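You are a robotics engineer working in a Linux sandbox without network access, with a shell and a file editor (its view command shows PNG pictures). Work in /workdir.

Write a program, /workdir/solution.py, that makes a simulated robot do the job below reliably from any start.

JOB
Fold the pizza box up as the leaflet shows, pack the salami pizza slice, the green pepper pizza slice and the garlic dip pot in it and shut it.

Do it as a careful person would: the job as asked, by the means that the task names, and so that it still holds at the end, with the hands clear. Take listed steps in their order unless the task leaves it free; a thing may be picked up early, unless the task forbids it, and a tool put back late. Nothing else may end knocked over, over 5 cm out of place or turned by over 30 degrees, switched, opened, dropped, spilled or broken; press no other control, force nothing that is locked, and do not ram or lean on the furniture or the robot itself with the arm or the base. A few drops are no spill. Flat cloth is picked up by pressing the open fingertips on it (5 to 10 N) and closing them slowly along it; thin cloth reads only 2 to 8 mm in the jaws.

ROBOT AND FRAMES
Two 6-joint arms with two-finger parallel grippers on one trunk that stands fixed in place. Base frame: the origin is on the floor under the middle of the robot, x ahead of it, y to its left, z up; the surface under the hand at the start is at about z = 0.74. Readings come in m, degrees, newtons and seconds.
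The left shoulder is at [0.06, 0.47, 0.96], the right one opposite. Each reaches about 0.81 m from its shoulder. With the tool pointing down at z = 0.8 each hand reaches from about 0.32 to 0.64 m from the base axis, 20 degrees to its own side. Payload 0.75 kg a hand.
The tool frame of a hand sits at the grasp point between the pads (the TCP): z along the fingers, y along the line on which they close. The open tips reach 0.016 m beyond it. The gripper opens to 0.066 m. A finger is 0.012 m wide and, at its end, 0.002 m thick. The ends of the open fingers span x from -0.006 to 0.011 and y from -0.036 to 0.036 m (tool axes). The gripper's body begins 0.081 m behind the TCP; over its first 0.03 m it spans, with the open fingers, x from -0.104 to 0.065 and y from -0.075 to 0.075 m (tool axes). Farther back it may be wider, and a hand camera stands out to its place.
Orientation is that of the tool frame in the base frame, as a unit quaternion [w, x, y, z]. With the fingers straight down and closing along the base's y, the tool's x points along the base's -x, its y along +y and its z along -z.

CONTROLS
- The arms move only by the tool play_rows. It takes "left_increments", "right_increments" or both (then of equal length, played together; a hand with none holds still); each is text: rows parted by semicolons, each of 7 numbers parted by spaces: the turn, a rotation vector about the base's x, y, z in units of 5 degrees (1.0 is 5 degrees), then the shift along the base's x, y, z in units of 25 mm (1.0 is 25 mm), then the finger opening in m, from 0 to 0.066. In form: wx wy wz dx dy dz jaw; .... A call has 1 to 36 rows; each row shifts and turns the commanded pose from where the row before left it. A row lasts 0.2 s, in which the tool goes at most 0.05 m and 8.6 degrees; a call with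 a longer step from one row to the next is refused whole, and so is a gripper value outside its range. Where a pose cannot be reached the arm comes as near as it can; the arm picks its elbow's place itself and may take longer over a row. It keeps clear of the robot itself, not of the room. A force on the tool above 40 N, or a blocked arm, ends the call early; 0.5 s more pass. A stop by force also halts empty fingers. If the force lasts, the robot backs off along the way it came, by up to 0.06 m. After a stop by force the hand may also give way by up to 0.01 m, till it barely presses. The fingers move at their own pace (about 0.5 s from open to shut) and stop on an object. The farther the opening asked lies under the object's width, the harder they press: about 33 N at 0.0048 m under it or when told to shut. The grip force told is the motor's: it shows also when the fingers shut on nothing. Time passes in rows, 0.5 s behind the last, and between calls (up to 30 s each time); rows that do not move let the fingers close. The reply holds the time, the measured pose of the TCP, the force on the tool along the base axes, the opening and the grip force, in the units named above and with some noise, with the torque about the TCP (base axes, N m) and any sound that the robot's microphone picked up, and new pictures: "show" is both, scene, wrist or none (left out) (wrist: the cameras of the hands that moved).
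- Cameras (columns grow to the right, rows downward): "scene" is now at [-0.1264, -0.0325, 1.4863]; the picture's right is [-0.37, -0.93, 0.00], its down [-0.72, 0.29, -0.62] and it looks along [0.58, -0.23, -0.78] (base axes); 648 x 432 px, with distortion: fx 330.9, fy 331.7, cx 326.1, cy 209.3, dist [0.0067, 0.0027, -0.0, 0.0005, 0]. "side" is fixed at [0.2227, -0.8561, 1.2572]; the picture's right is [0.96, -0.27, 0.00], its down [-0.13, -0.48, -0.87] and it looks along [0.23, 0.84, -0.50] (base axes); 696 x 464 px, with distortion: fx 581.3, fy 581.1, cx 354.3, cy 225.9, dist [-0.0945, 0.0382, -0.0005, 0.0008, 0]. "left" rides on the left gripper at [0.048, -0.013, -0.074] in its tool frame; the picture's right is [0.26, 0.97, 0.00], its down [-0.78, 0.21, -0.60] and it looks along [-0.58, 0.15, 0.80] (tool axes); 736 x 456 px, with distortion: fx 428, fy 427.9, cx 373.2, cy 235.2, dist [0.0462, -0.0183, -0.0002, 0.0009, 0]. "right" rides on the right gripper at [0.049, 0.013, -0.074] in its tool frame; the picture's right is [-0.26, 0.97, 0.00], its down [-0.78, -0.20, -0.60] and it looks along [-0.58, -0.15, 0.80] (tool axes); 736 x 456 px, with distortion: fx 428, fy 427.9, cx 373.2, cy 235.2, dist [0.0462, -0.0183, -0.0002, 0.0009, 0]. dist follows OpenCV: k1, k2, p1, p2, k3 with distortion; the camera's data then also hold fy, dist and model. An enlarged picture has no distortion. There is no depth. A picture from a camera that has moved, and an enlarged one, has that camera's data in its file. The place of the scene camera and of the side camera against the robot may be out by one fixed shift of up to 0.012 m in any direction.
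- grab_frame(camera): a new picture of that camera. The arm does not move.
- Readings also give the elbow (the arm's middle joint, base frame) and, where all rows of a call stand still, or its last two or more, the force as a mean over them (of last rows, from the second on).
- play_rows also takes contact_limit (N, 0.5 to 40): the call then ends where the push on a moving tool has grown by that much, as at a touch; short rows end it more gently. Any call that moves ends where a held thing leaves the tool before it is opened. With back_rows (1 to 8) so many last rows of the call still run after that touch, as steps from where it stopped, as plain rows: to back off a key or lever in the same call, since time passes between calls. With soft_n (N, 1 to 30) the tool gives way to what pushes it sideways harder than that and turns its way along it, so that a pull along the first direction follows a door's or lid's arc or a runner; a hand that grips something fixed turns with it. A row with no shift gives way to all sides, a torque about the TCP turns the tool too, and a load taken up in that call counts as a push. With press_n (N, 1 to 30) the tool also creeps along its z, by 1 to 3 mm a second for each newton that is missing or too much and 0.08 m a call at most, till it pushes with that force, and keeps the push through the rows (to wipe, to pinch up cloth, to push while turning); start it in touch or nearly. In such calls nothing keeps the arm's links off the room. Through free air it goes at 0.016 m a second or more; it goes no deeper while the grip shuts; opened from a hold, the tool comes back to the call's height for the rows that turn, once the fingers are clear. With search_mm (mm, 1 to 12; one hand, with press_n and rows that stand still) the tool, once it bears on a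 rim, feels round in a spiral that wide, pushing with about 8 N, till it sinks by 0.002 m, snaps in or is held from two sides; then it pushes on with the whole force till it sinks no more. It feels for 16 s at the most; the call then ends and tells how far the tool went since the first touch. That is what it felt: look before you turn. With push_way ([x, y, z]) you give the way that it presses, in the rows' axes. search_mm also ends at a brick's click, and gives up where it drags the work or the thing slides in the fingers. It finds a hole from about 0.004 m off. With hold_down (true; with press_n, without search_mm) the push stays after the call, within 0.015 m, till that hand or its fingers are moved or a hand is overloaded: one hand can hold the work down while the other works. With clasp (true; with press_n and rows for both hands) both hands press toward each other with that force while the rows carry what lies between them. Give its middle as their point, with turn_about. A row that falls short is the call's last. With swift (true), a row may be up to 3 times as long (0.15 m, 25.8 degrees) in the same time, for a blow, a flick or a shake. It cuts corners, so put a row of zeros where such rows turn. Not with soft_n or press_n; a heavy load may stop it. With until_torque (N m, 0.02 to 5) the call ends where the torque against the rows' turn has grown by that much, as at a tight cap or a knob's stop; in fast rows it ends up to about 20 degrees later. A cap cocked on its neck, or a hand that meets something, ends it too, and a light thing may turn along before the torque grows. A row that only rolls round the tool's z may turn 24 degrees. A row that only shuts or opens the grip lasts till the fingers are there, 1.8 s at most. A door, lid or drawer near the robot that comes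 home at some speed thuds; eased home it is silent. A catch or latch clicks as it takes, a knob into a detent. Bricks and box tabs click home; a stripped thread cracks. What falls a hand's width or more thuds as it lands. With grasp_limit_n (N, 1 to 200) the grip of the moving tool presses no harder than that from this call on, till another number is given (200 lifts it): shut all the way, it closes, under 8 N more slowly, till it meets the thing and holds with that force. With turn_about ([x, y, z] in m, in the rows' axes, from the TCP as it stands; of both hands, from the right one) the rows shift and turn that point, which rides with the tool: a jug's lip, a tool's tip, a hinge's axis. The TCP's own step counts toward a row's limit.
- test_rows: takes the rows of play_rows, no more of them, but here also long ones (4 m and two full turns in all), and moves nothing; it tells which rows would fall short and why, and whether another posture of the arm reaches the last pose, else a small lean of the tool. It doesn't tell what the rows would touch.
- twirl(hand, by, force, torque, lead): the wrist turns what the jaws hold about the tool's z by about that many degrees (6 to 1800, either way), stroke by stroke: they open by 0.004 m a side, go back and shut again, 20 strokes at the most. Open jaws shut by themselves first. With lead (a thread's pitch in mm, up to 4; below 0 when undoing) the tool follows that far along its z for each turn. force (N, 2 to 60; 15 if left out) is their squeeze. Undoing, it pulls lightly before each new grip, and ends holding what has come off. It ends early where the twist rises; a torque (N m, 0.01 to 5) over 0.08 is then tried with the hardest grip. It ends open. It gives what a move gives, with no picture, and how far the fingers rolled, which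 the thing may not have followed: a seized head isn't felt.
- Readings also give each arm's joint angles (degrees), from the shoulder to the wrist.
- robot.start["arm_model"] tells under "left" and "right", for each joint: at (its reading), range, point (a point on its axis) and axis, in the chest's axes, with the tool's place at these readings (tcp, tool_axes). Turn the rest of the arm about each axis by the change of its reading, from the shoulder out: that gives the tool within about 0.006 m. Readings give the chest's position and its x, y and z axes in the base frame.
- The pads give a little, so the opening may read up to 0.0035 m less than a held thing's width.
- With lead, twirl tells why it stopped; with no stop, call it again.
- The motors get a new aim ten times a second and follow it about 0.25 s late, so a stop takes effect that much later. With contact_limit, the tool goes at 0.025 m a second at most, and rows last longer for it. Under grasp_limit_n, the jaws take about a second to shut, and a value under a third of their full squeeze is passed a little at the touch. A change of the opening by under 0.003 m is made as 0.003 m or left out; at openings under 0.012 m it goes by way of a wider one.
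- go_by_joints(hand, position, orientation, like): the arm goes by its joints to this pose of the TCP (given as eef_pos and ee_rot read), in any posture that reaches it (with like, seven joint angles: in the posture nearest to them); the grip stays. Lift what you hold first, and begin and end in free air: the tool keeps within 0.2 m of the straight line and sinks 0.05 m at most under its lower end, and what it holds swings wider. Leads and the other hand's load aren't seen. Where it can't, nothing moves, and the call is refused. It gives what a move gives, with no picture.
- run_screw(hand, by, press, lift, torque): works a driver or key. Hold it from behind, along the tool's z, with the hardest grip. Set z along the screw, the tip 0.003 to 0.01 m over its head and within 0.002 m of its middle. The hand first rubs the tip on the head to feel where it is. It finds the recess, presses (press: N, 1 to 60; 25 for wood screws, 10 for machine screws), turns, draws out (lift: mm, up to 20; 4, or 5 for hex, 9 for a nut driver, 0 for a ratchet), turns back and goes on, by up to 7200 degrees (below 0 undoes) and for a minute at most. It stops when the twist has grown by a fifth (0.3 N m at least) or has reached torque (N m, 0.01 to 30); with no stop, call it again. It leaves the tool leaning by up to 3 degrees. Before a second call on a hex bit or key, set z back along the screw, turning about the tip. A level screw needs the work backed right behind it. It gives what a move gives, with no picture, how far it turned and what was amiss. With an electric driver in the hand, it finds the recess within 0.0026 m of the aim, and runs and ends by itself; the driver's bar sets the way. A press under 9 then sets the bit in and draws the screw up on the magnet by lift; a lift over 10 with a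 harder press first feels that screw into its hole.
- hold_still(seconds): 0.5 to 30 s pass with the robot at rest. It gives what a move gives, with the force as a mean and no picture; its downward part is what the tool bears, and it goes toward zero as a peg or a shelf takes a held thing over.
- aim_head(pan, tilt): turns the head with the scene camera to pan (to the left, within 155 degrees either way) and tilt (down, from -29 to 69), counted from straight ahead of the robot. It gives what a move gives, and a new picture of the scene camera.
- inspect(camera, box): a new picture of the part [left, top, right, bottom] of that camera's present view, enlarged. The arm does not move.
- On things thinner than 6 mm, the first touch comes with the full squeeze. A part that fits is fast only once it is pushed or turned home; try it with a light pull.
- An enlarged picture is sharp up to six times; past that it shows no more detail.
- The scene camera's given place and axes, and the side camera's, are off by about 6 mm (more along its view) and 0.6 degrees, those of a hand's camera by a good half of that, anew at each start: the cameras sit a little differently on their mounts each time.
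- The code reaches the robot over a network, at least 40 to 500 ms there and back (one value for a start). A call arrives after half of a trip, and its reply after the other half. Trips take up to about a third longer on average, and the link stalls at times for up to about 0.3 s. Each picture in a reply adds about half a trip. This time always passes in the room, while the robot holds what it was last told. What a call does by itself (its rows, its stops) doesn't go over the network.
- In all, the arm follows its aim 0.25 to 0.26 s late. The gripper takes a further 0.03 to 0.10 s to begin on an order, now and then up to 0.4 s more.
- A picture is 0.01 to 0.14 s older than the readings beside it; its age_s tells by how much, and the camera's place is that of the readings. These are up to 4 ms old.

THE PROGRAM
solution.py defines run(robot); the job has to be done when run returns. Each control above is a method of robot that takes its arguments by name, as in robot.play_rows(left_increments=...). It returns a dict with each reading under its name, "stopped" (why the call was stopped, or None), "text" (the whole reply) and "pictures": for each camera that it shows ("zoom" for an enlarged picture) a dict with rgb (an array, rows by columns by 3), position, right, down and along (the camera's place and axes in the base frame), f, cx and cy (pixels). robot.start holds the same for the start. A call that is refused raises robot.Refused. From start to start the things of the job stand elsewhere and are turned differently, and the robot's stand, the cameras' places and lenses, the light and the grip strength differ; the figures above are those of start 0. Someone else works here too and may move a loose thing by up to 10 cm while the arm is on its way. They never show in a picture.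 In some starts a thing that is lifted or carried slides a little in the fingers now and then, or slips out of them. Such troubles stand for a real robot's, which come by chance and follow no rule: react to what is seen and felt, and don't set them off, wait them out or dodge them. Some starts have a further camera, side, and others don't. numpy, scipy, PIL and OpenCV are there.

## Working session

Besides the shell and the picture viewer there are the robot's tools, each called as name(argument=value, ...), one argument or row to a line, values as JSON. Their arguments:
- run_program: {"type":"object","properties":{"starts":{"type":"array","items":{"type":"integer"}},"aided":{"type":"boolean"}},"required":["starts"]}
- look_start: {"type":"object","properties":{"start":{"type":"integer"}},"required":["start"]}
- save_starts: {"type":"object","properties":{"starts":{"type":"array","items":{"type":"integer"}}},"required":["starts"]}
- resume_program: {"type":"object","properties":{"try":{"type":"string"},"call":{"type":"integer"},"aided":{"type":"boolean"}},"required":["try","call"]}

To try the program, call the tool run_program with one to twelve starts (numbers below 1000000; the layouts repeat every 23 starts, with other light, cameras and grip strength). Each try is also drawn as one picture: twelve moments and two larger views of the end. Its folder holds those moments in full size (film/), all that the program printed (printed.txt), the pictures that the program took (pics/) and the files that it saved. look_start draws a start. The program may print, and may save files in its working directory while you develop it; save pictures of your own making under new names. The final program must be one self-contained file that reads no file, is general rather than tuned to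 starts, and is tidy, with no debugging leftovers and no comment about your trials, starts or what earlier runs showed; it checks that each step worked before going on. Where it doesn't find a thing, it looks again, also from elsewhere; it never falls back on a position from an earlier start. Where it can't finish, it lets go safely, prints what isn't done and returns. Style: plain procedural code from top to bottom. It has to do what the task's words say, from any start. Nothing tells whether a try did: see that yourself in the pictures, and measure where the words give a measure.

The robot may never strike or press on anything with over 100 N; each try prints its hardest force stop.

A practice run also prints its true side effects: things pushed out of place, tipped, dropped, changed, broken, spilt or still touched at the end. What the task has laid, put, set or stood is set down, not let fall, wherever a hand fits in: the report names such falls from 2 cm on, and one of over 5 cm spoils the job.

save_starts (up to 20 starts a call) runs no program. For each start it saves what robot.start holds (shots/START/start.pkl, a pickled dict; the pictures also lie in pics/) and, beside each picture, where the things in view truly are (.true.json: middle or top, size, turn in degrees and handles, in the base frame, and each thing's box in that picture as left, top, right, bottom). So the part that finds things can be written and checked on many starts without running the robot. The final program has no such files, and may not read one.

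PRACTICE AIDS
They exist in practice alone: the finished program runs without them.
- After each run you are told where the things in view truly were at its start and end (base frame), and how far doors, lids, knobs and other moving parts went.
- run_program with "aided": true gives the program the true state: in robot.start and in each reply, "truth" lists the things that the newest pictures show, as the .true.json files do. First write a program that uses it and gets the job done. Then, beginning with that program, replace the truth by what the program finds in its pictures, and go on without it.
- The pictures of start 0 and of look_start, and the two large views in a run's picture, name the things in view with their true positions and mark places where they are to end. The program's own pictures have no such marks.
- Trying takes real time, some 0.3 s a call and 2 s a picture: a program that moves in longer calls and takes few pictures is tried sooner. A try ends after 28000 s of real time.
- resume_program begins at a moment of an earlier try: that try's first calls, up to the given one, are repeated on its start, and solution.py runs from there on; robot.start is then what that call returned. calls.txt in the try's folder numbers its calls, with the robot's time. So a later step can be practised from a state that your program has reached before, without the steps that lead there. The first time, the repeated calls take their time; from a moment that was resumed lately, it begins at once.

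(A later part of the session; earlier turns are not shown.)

View /workdir/m.png

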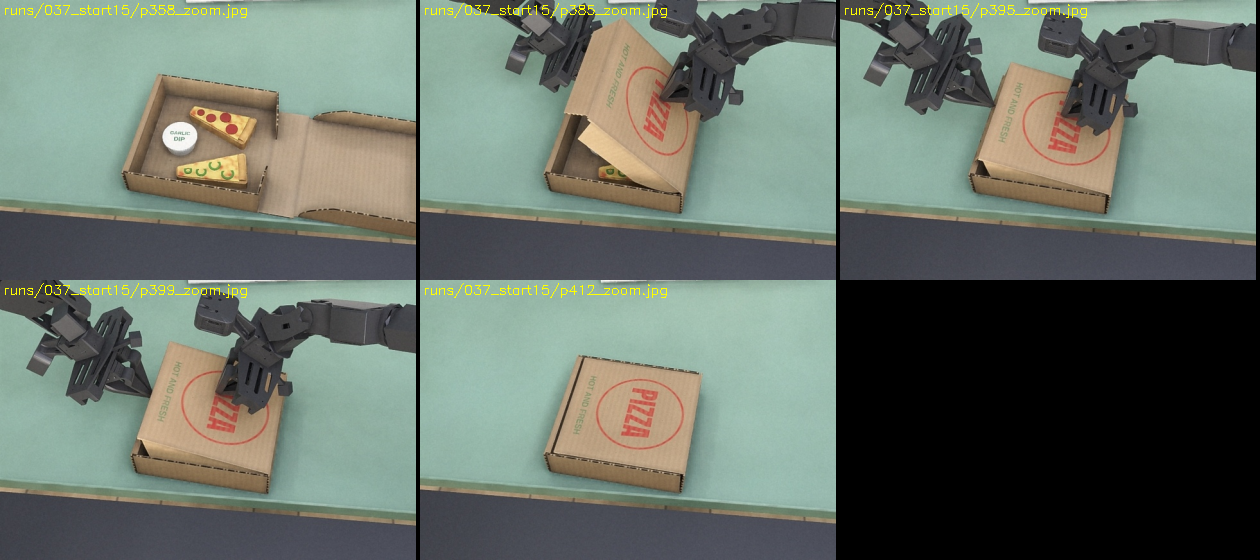

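```bash
cd /workdir; python3 - <<'E'
import pickle,numpy as np,cv2,json
np.set_printoptions(precision=2,suppress=True,linewidth=200)
s=pickle.load(open('shots/3/start.pkl','rb'))
for k,p in s['pictures'].items(): print(k,{a:(b if a!='rgb' else b.shape) for a,b in p.items()})
L=pickle.load(open('runs/037_start15/log.pkl','rb'))
for d in L:
    if 'zoom' in d['pictures']: print(d['kw'],d['pictures']);break
def proj(c,P):
    d=(np.array(P)-c['position'])@np.array([c['right'],c['down'],c['along']]).T
    return int(c['f']*d[0]/d[2]+c['cx']),int(c['f']*d[1]/d[2]+c['cy'])
for n in range(23):
    s=pickle.load(open(f'shots/{n}/start.pkl','rb'));c=s['pictures']['scene'];im=cv2.GaussianBlur(c['rgb'].astype('f4'),(0,0),1)+1
    T={t['name']:t for t in json.load(open(f'shots/{n}/pics/000_scene.true.json'))} if 0 else None
    a=np.log(im[...,0]/im[...,1]);b=np.log(im[...,2]/im[...,1]);g=im[...,1]
    t=(a<-0.15)&(b<0.02)&(g>60);k=(a>0.1)&(g>70);k[:,420:]=0
    ta,tb,tg=np.median(a[t]),np.median(b[t]),np.median(g[t]);print(n,np.array([ta,tb,tg]),np.array([np.median(a[k])-ta,np.median(b[k])-tb,np.median(g[k])/tg]),np.array([a[t].std(),b[t].std()]))
E
ls shots/3 shots/3/pics; ls runs/004_start15/pics | head -40 | tr '\n' ' '; cat dev/e2.py | head -30
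```

```text
scene {'position': array([-0.12, -0.  ,  1.48]), 'right': array([-0.03, -1.  ,  0.  ]), 'down': array([-0.8 ,  0.03, -0.6 ]), 'along': array([ 0.6 , -0.02, -0.8 ]), 'f': 327.7, 'cx': 326.1, 'cy': 209.3, 'fy': 328.6, 'dist': array([ 0.01,  0.  , -0.  ,  0.  ,  0.  ]), 'model': 'radial', 'age_s': 0.03, 'rgb': (432, 648, 3)}
right {'position': array([ 0.37, -0.32,  1.09]), 'right': array([ 0.25,  0.97, -0.01]), 'down': array([ 0.79, -0.2 ,  0.58]), 'along': array([ 0.56, -0.16, -0.81]), 'f': 428.0, 'cx': 373.2, 'cy': 235.2, 'fy': 427.9, 'dist': array([ 0.05, -0.02, -0.  ,  0.  ,  0.  ]), 'model': 'radial', 'age_s': 0.036, 'rgb': (456, 736, 3)}
left {'position': array([ 0.24, -0.01,  1.13]), 'right': array([-0.25,  0.97,  0.02]), 'down': array([0.78, 0.19, 0.59]), 'along': array([ 0.57,  0.17, -0.81]), 'f': 428.0, 'cx': 373.2, 'cy': 235.2, 'fy': 427.9, 'dist': array([ 0.05, -0.02, -0.  ,  0.  ,  0.  ]), 'model': 'radial', 'age_s': 0.02, 'rgb': (456, 736, 3)}
side {'position': array([ 0.09, -0.91,  1.09]), 'right': array([ 0.92, -0.38,  0.  ]), 'down': array([-0.1 , -0.24, -0.97]), 'along': array([ 0.37,  0.89, -0.26]), 'f': 581.3, 'cx': 354.3, 'cy': 225.9, 'fy': 581.1, 'dist': array([-0.09,  0.04, -0.  ,  0.  ,  0.  ]), 'model': 'radial', 'age_s': 0.037, 'rgb': (464, 696, 3)}
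{'camera': 'scene', 'box': [215, 150, 405, 276]} {'zoom': {'position': array([-0.12,  0.01,  1.48]), 'right': array([ 0.09, -1.  ,  0.  ]), 'down': array([-0.82, -0.07, -0.57]), 'along': array([ 0.57,  0.05, -0.82]), 'f': 884.9, 'cx': 378.8, 'cy': 205.4, 'age_s': 0.081}}
0 [ -0.26  -0.15 123.37] [ 0.41 -0.11  0.86] [0.02 0.02]
1 [ -0.27  -0.03 176.85] [ 0.42 -0.22  0.87] [0.02 0.01]
2 [ -0.32  -0.02 135.67] [ 0.47 -0.22  0.88] [0.03 0.02]
3 [ -0.24  -0.08 176.18] [ 0.35 -0.11  0.93] [0.02 0.02]
4 [ -0.24  -0.03 169.23] [ 0.35 -0.1   0.92] [0.03 0.02]
5 [ -0.2   -0.16 138.83] [ 0.38 -0.11  0.93] [0.01 0.01]
6 [ -0.21  -0.11 132.96] [ 0.38 -0.11  0.93] [0.02 0.01]
7 [ -0.19  -0.12 166.31] [ 0.35 -0.11  0.92] [0.02 0.01]
8 [ -0.27  -0.09 141.49] [ 0.4  -0.12  0.86] [0.03 0.02]
9 [ -0.24  -0.07 162.35] [ 0.34 -0.1   0.94] [0.02 0.02]
10 [ -0.22  -0.1  203.43] [ 0.33 -0.11  0.68] [0.02 0.02]
11 [ -0.31  -0.08 132.94] [ 0.42 -0.12  0.9 ] [0.03 0.02]
12 [ -0.15  -0.15 171.61] [ 0.33 -0.09  0.97] [0.   0.01]
13 [ -0.25  -0.06 144.45] [ 0.38 -0.1   0.71] [0.02 0.02]
14 [ -0.24  -0.02 179.42] [ 0.36 -0.1   0.64] [0.02 0.01]
15 [ -0.25  -0.09 131.53] [ 0.4  -0.13  0.88] [0.02 0.02]
16 [ -0.31  -0.05 159.6 ] [ 0.46 -0.25  0.87] [0.03 0.02]
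17 [ -0.28  -0.07 149.61] [ 0.39 -0.12  0.89] [0.03 0.02]
18 [ -0.22  -0.08 159.43] [ 0.34 -0.11  0.94] [0.02 0.02]
19 [ -0.26  -0.07 142.12] [ 0.38 -0.11  0.91] [0.03 0.02]
20 [ -0.25  -0.09 132.16] [ 0.41 -0.12  0.89] [0.02 0.02]
21 [ -0.41   0.01 145.42] [ 0.54 -0.37  0.73] [0.05 0.02]
22 [ -0.24  -0.15 119.92] [ 0.4  -0.11  0.95] [0.02 0.02]
shots/3:
pics
start.pkl

shots/3/pics:
000_left.json
000_left.png
000_left.true.json
000_right.json
000_right.png
000_right.true.json
000_scene.json
000_scene.png
000_scene.true.json
000_side.json
000_side.png
000_side.true.json
000_left.json 000_left.png 000_right.json 000_right.png 000_scene.json 000_scene.png 000_side.json 000_side.png 002_scene.json 002_scene.png 003_zoom.json 003_zoom.png 004_zoom.json 004_zoom.png 005_zoom.json 005_zoom.png 006_zoom.json 006_zoom.png 007_zoom.json 007_zoom.png 008_zoom.json 008_zoom.png 009_zoom.json 009_zoom.png 013_left.json 013_left.png 016_left.json 016_left.png 020_left.json 020_left.png 024_left.json 024_left.png 027_left.json 027_left.png 031_left.json 031_left.png 035_left.json 035_left.png 039_left.json 039_left.png def main(robot):
    boxframe()
    r=call('aim_head',pan=5,tilt=55); G['cams']={'scene':r['pictures']['scene'],'side':SIDE}
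    RH=Rx(40)@Rz(90)@DOWN
    RL=Ry(-35)@Rz(-90)@DOWN
    tip=(0,-33,16) if (RL@[0,1,0])[0]>0 else (0,33,16)
    play({'left':chain('left',[at((-60,150,200),Rz(-45)@DOWN,jaw=66),at((-150,60,60),RL,tip)]),'right':chain('right',[at((0,-200,200),Rz(45)@DOWN,jaw=66),at((0,-85,40),RH)])})
    go('right',at((0,-85,12),RH));status('r',"right");settle('right');status('r',"right")
    for z in(3,-2,-7,-12,-17):
        go('right',at((0,-85,z),RH));status('press %d'%z,'right')
    go('left',at((-150,50,10),RL,tip));status('l','left',tip);settle('left');status('l','left',tip)
    ps=['right side','right front ear']
    def st(x,z):
        go('left',at((x,50,z),RL,tip),step=0.004,show='both');status('scoop %d %d'%(x,z),'left',tip,ps)
    st(-150,-3);st(-140,-3);st(-130,-3);st(-122,-3)
    for a,rad in[(6,34),(15,34),(30,34),(50,34),(70,34),(90,34),(110,34)]:
        st(-91.5-rad*np.cos(np.radians(a)),rad*np.sin(np.radians(a)))
    st(-150,50)
```

```bash
cd /workdir; ls; ls dev; wc -l dev/*.py; ls runs | tail -5
```

```text
dev
geo.py
last.sh
lg.sh
m.png
mont.py
pics
runs
shots
solution.py
start0
summ.py
tc.py
arm15.py
build.py
cal1.py
cal2.py
cal3.py
core.py
dry.py
e1.py
e2.py
e3.py
e4.py
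e5.py
e6.py
e7.py
grid.py
hooks.py
kin0.py
lagfit.py
lib0.py
lib1.py
lib2.py
main.py
p2.py
plan.py
stiff.py
stiff2.py
stiff3.py
t1.py
t2.py
t3.py
t4.py
t5.py
t6.py
tips.py
top.py
tx.py
vis0.py
x1.py
     2 dev/arm15.py
     8 dev/build.py
    28 dev/cal1.py
    10 dev/cal2.py
    45 dev/cal3.py
   322 dev/core.py
    67 dev/dry.py
    19 dev/e1.py
    18 dev/e2.py
    25 dev/e3.py
    27 dev/e4.py
    30 dev/e5.py
    12 dev/e6.py
    34 dev/e7.py
    14 dev/grid.py
    58 dev/hooks.py
    24 dev/kin0.py
    21 dev/lagfit.py
    61 dev/lib0.py
   119 dev/lib1.py
   131 dev/lib2.py
     5 dev/main.py
     7 dev/p2.py
    43 dev/plan.py
     7 dev/stiff.py
    15 dev/stiff2.py
    23 dev/stiff3.py
    63 dev/t1.py
   121 dev/t2.py
   191 dev/t3.py
   219 dev/t4.py
   302 dev/t5.py
   309 dev/t6.py
    12 dev/tips.py
    12 dev/top.py
   190 dev/tx.py
    43 dev/vis0.py
    19 dev/x1.py
  2656 total
033_start15
034_start15
035_start15
036_start15
037_start15
```

```bash
cd /workdir/dev; cat core.py
```

```text
import re

import cv2
import numpy as np
from scipy.optimize import least_squares
from scipy.spatial.transform import Rotation

# Lengths are in mm, angles in degrees, forces in N. Places are given in the
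# table frame: the base frame, raised to the table's top.
TABLE = 740.0
HANDS = ("left", "right")
X, Y, Z = np.eye(3)
WORLD = np.eye(4)

JOINTS = [0, 1, 3, 4, 5, 6]
STIFFNESS = np.array([80, 250, 225, 38, 110, 20]) * 1000.0
FRICTION_LAG = np.array([0.18, 0.68, 0.45, 0.08, 0.1, 0.27])
OPEN = 66.0

S = {}      # what is known of the room
ARM = {}    # what is known of each arm


class Trouble(Exception):
    pass


# ---------------------------------------------------------------- geometry

def turn(axis, angle=1.0):
    return cv2.Rodrigues(np.radians(np.array(axis, float) * angle))[0]


def turn_of(R):
    return np.degrees(Rotation.from_matrix(R).as_rotvec())


def unit(v):
    return np.array(v, float) / np.linalg.norm(v)


def sin(a):
    return np.sin(np.radians(a))


def cos(a):
    return np.cos(np.radians(a))


def frame(origin, R=np.eye(3)):
    T = np.eye(4)
    T[:3, :3], T[:3, 3] = R, origin
    return T


def apply(T, points):
    return np.array(points, float) @ T[:3, :3].T + T[:3, 3]


def unapply(T, points):
    return (np.array(points, float) - T[:3, 3]) @ T[:3, :3]


def tool(along, closing):
    z = unit(along)
    y = unit(closing - z * np.dot(closing, z))
    return np.array([np.cross(y, z), y, z]).T


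# -------------------------------------------------------------------- arms

def kinematics(hand, q):
    """Place, axes and Jacobian (per radian) of the TCP at six joint angles."""
    model = ARM[hand]["model"]
    R, t, points, axes = np.eye(3), S["chest"], [], []
    for angle, j in zip(q, JOINTS):
        axis, point = unit(model["axis"][j]), np.array(model["point"][j]) * 1000
        points.append(R @ point + t)
        axes.append(R @ axis)
        Q = turn(axis, angle - model["at"][j])
        R, t = R @ Q, t + R @ (point - Q @ point)
    p = R @ model["tcp"] * 1000 + t
    jacobian = np.vstack([np.cross(axes, p - np.array(points)).T, np.transpose(axes)])
    return p, R @ np.transpose(model["tool_axes"]), jacobian


def solve_joints(hand, p, R, q):
    weight = np.array([0.001] * 3 + [1] * 3)
    q = np.array(q, float)
    for _ in range(40):
        p1, R1, jacobian = kinematics(hand, q)
        miss = np.r_[p - p1, np.radians(turn_of(R @ R1.T))] * weight
        if np.abs(miss).max() < 5e-5:
            break
        J = jacobian * weight[:, None]
        step = np.degrees(np.linalg.solve(J.T @ J + 1e-4 * np.eye(6), J.T @ miss))
        q += step * min(1, 20 / np.abs(step).max())
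        q[2] = max(q[2], 2)
    return q


def read_pose(hand):
    w, *v = S["reply"][hand + "_ee_rot"]
    p = np.array(S["reply"][hand + "_eef_pos"]) * 1000 - Z * TABLE
    return p, Rotation.from_quat([*v, w]).as_matrix()


def read_joints(hand):
    q = np.array(S["reply"][hand + "_joint angles"])[JOINTS]
    return solve_joints(hand, *read_pose(hand), q)


def pose(hand):
    return kinematics(hand, read_joints(hand) + ARM[hand]["offset"])[:2]


def gap(hand):
    return S["reply"][hand + "_finger_gap"] * 1000


def where(hand, tip, T=WORLD):
    p, R = pose(hand)
    return unapply(T, p + R @ tip)


def fingertip(side, jaw=OPEN):
    return np.array([1, side * jaw / 2, 16.0])


MID_TIP = fingertip(0)


def way(T, point, R, jaw, tip=MID_TIP, force=(0, 0, 0)):
    """A waypoint: the tool's point `tip` is at `point` of frame T and pushes with `force`."""
    Q = T[:3, :3]
    return dict(point=apply(T, point), R=Q @ R, jaw=jaw, tip=np.array(tip, float),
                force=Q @ np.array(force, float))


def tcp_of(w):
    return w["point"] - w["R"] @ w["tip"]


def take_stock(hand):
    """Makes the pose that the hand has reached its aim."""
    arm = ARM[hand]
    arm["sent"] = read_pose(hand)
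    arm["q"] = read_joints(hand) + arm["offset"]
    arm["bias"] = np.zeros(6)
    arm["aim"] = way(WORLD, *pose(hand), arm["aim"]["jaw"], np.zeros(3))


def between(a, b, share):
    mix = {k: a[k] + (b[k] - a[k]) * share for k in ("point", "jaw", "tip", "force")}
    return dict(mix, R=turn(turn_of(b["R"] @ a["R"].T), share) @ a["R"])


def row_for(hand, w):
    """The row that brings the hand to w, allowing for the joints' friction, sag and give."""
    arm = ARM[hand]
    q = solve_joints(hand, tcp_of(w), w["R"], arm["q"])
    arm["drift"] = np.clip(arm["drift"] + (q - arm["q"]) / 0.1, -1, 1)
    arm["q"], arm["aim"] = q, w
    _, R, jacobian = kinematics(hand, q)
    sag = np.array([0, -0.55, -0.95, jacobian[3:, 3] @ np.cross(R[:, 2], Z), 0, 0])
    load = jacobian.T @ np.r_[w["force"], np.cross(R @ w["tip"], w["force"])]
    q = q - arm["offset"] + arm["bias"] + FRICTION_LAG * arm["drift"] + sag + np.degrees(load / STIFFNESS)
    p, R, _ = kinematics(hand, q)
    p0, R0 = arm["sent"]
    spin, shift = turn_of(R @ R0.T), p - p0
    spin *= 8.5 / max(8.5, np.linalg.norm(spin))
    shift *= 49 / max(49, np.linalg.norm(shift))
    arm["sent"] = (p0 + shift, turn(spin) @ R0)
    return " ".join("%.4f" % v for v in [*spin / 5, *shift / 25, np.clip(w["jaw"], 0, OPEN) / 1000])


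def control(name, **arguments):
    reply = getattr(S["robot"], name)(**arguments)
    if "left_eef_pos" in reply:
        S["reply"] = reply
    return reply


def move(ways, step=30, rest=1, **options):
    """Takes one hand or both through their waypoints, leg by leg together. False if it was stopped."""
    paths = {hand: [ARM[hand]["aim"]] for hand in ways}
    for leg in range(max(map(len, ways.values()))):
        ends, count = {}, 1
        for hand in ways:
            a, b = paths[hand][-1], ways[hand][min(leg, len(ways[hand]) - 1)]
            a = dict(a, point=tcp_of(a) + a["R"] @ b["tip"], tip=b["tip"]) \
                if np.linalg.norm(a["tip"] - b["tip"]) > abs(a["jaw"] - b["jaw"]) / 2 + 0.1 else a
            ends[hand] = a, b
            count = max(count, np.linalg.norm(b["point"] - a["point"]) / step,
                        np.linalg.norm(turn_of(b["R"] @ a["R"].T)) / min(7, step),
                        np.linalg.norm(b["force"] - a["force"]) / 4)
        count = int(np.ceil(count))
        for hand in ways:
            paths[hand] += [between(*ends[hand], (k + 1) / count) for k in range(count)]
    paths = {hand: path[1:] + path[-1:] * rest for hand, path in paths.items()}
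    while any(paths.values()):
        rows = {hand + "_increments": ";".join(row_for(hand, w) for w in path[:36]) for hand, path in paths.items()}
        stopped = control("play_rows", **rows, **options)["stopped"]
        done = 36
        if stopped and ("left the tool" not in stopped or S.get("carrying")):
            for hand in paths:
                take_stock(hand)
            return False
        if stopped:
            # Card has only slid between the jaws: go on from that row.
            done = int(re.search(r"row (\d+)", stopped).group(1))
            for hand, path in paths.items():
                ARM[hand].update(sent=read_pose(hand), q=read_joints(hand) + ARM[hand]["offset"])
                path.insert(done, path[done - 1])
        paths = {hand: path[done:] for hand, path in paths.items()}
    return True


def go(hand, *ways, **options):
    return move({hand: list(ways)}, **options)


def swing(hand, w):
    """Waypoints to w through free air, by the joints, so that the wrist stays within its range."""
    start = ARM[hand]["q"]
    end = solve_joints(hand, tcp_of(w), w["R"], [45, 20, 90, 0, 60, 0])
    end[5] = (end[5] + 180) % 360 - 180
    count = int(np.abs(end - start).max() / 20) + 1
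    low = min(tcp_of(w)[2], tcp_of(ARM[hand]["aim"])[2])
    ways = []
    for k in range(1, count):
        p, R, _ = kinematics(hand, start + (end - start) * k / count)
        ways.append(way(WORLD, [p[0], p[1], max(p[2], low)], R, w["jaw"], np.zeros(3)))
    return ways + [w]


def travel(hand, w, *then, **options):
    return go(hand, *swing(hand, w), *then, **options)


def miss(hand):
    aim = ARM[hand]["aim"]
    return aim["point"] - where(hand, aim["tip"])


def settle(*hands, within=1.2):
    """Removes what is left of the error in free air."""
    for _ in range(3):
        hands = [hand for hand in hands if np.linalg.norm(miss(hand)) > within]
        if not hands:
            return
        for hand in hands:
            arm = ARM[hand]
            q = read_joints(hand) + arm["offset"]
            arm["bias"] = 0.7 * arm["bias"] + np.clip(arm["q"] - q, -2, 2) * 0.7
            arm["q"] = q
        move({hand: [ARM[hand]["aim"]] for hand in hands}, rest=2)


def wake(robot):
    S.update(robot=robot, reply=robot.start)
    S["chest"] = np.array(robot.start["chest position"]) * 1000 - Z * TABLE
    for hand, side in zip(HANDS, (1, -1)):
        ARM[hand] = dict(model=robot.start["arm_model"][hand], side=side, offset=np.zeros(6),
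                         drift=np.zeros(6), aim=dict(jaw=OPEN))
        take_stock(hand)
        ARM[hand]["sent"] = (read_pose(hand)[0] + [2.5, -1.5 * side, 7.5], tool(-Z, Y))


# --------------------------------------------------------------- the blank
# The box's frame has its origin on the table under the middle of the floor;
# x points to the far side wall, y to the front wall. A panel is given by its
# parent, a point on its crease, the way it reaches from there and its outline.

CARD = 3.0


def mirrored(outline):
    return [(-x, y) for x, y in outline[::-1]]


def whole(half):
    return half + mirrored(half)


PANELS = {
    "floor": (None, (0, 0), 0, whole([(91.5, -96.6), (91.5, 96.6)])),
    "front wall": ("floor", (0, 96.6), 90, whole([(92.5, 96.6), (92.5, 145.5)])),
    "wall top": ("front wall", (0, 145.5), 90, whole([(89, 145.5), (89, 152.2)])),
    "inner wall": ("wall top", (0, 152.2), 90, whole([(88.7, 152.2), (86, 200.2), (68, 200.2), (66, 203.1),
                                                      (34, 203.1), (32, 200.2)])),
    "back wall": ("floor", (0, -96.6), -90, whole([(91.3, -145.6), (91.3, -96.6)])),
    "lid": ("back wall", (0, -145.6), -90, whole([(87, -328.8), (87, -145.6)])),
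    "flap": ("lid", (0, -328.8), -90, whole([(70.5, -368.3), (81.5, -328.8)])),
}
for name, parent, (x, y), heading, outline in [
        ("side", "floor", (91.5, 0), 0, [(91.5, -93.6), (140.6, -93.6), (140.6, 93.6), (91.5, 93.6)]),
        ("front ear", "%s side", (117, 93.2), 90, [(95, 93.6), (138.8, 93.6), (138.8, 133), (128.5, 153.5), (95, 153.5)]),
        ("back ear", "%s side", (117, -93.2), -90, [(94.5, -149.3), (128.5, -149.3), (138.5, -130), (138.5, -93.6), (94.5, -93.6)]),
        ("wing", "lid", (87, -251), 0, [(87, -321), (128, -305.5), (128, -197), (118.5, -176), (109, -163), (101, -156.5),
                                        (95, -153.5), (87, -152)])]:
    PANELS["far " + name] = (parent.replace("%s", "far"), (x, y), heading, outline)
    PANELS["near " + name] = (parent.replace("%s", "near"), (-x, y), 180 - heading, mirrored(outline))


def crease_on_blank(name):
    _, point, heading, _ = PANELS[name]
    return frame([*point, CARD / 2], turn(Z, heading))


def panel_frame(name, box, folds):
    """Takes points of the flat blank to where they are with the box and its folds as given."""
    if name == "floor":
        return box
    C = crease_on_blank(name)
    return panel_frame(PANELS[name][0], box, folds) @ C @ frame([0, 0, 0], turn(Y, -folds[name])) @ np.linalg.inv(C)


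def crease(name):
    """A crease's frame: y along it, x the way its panel reaches when open, z the way it folds."""
    return panel_frame(PANELS[name][0], S["box"], S["folds"]) @ crease_on_blank(name)
```

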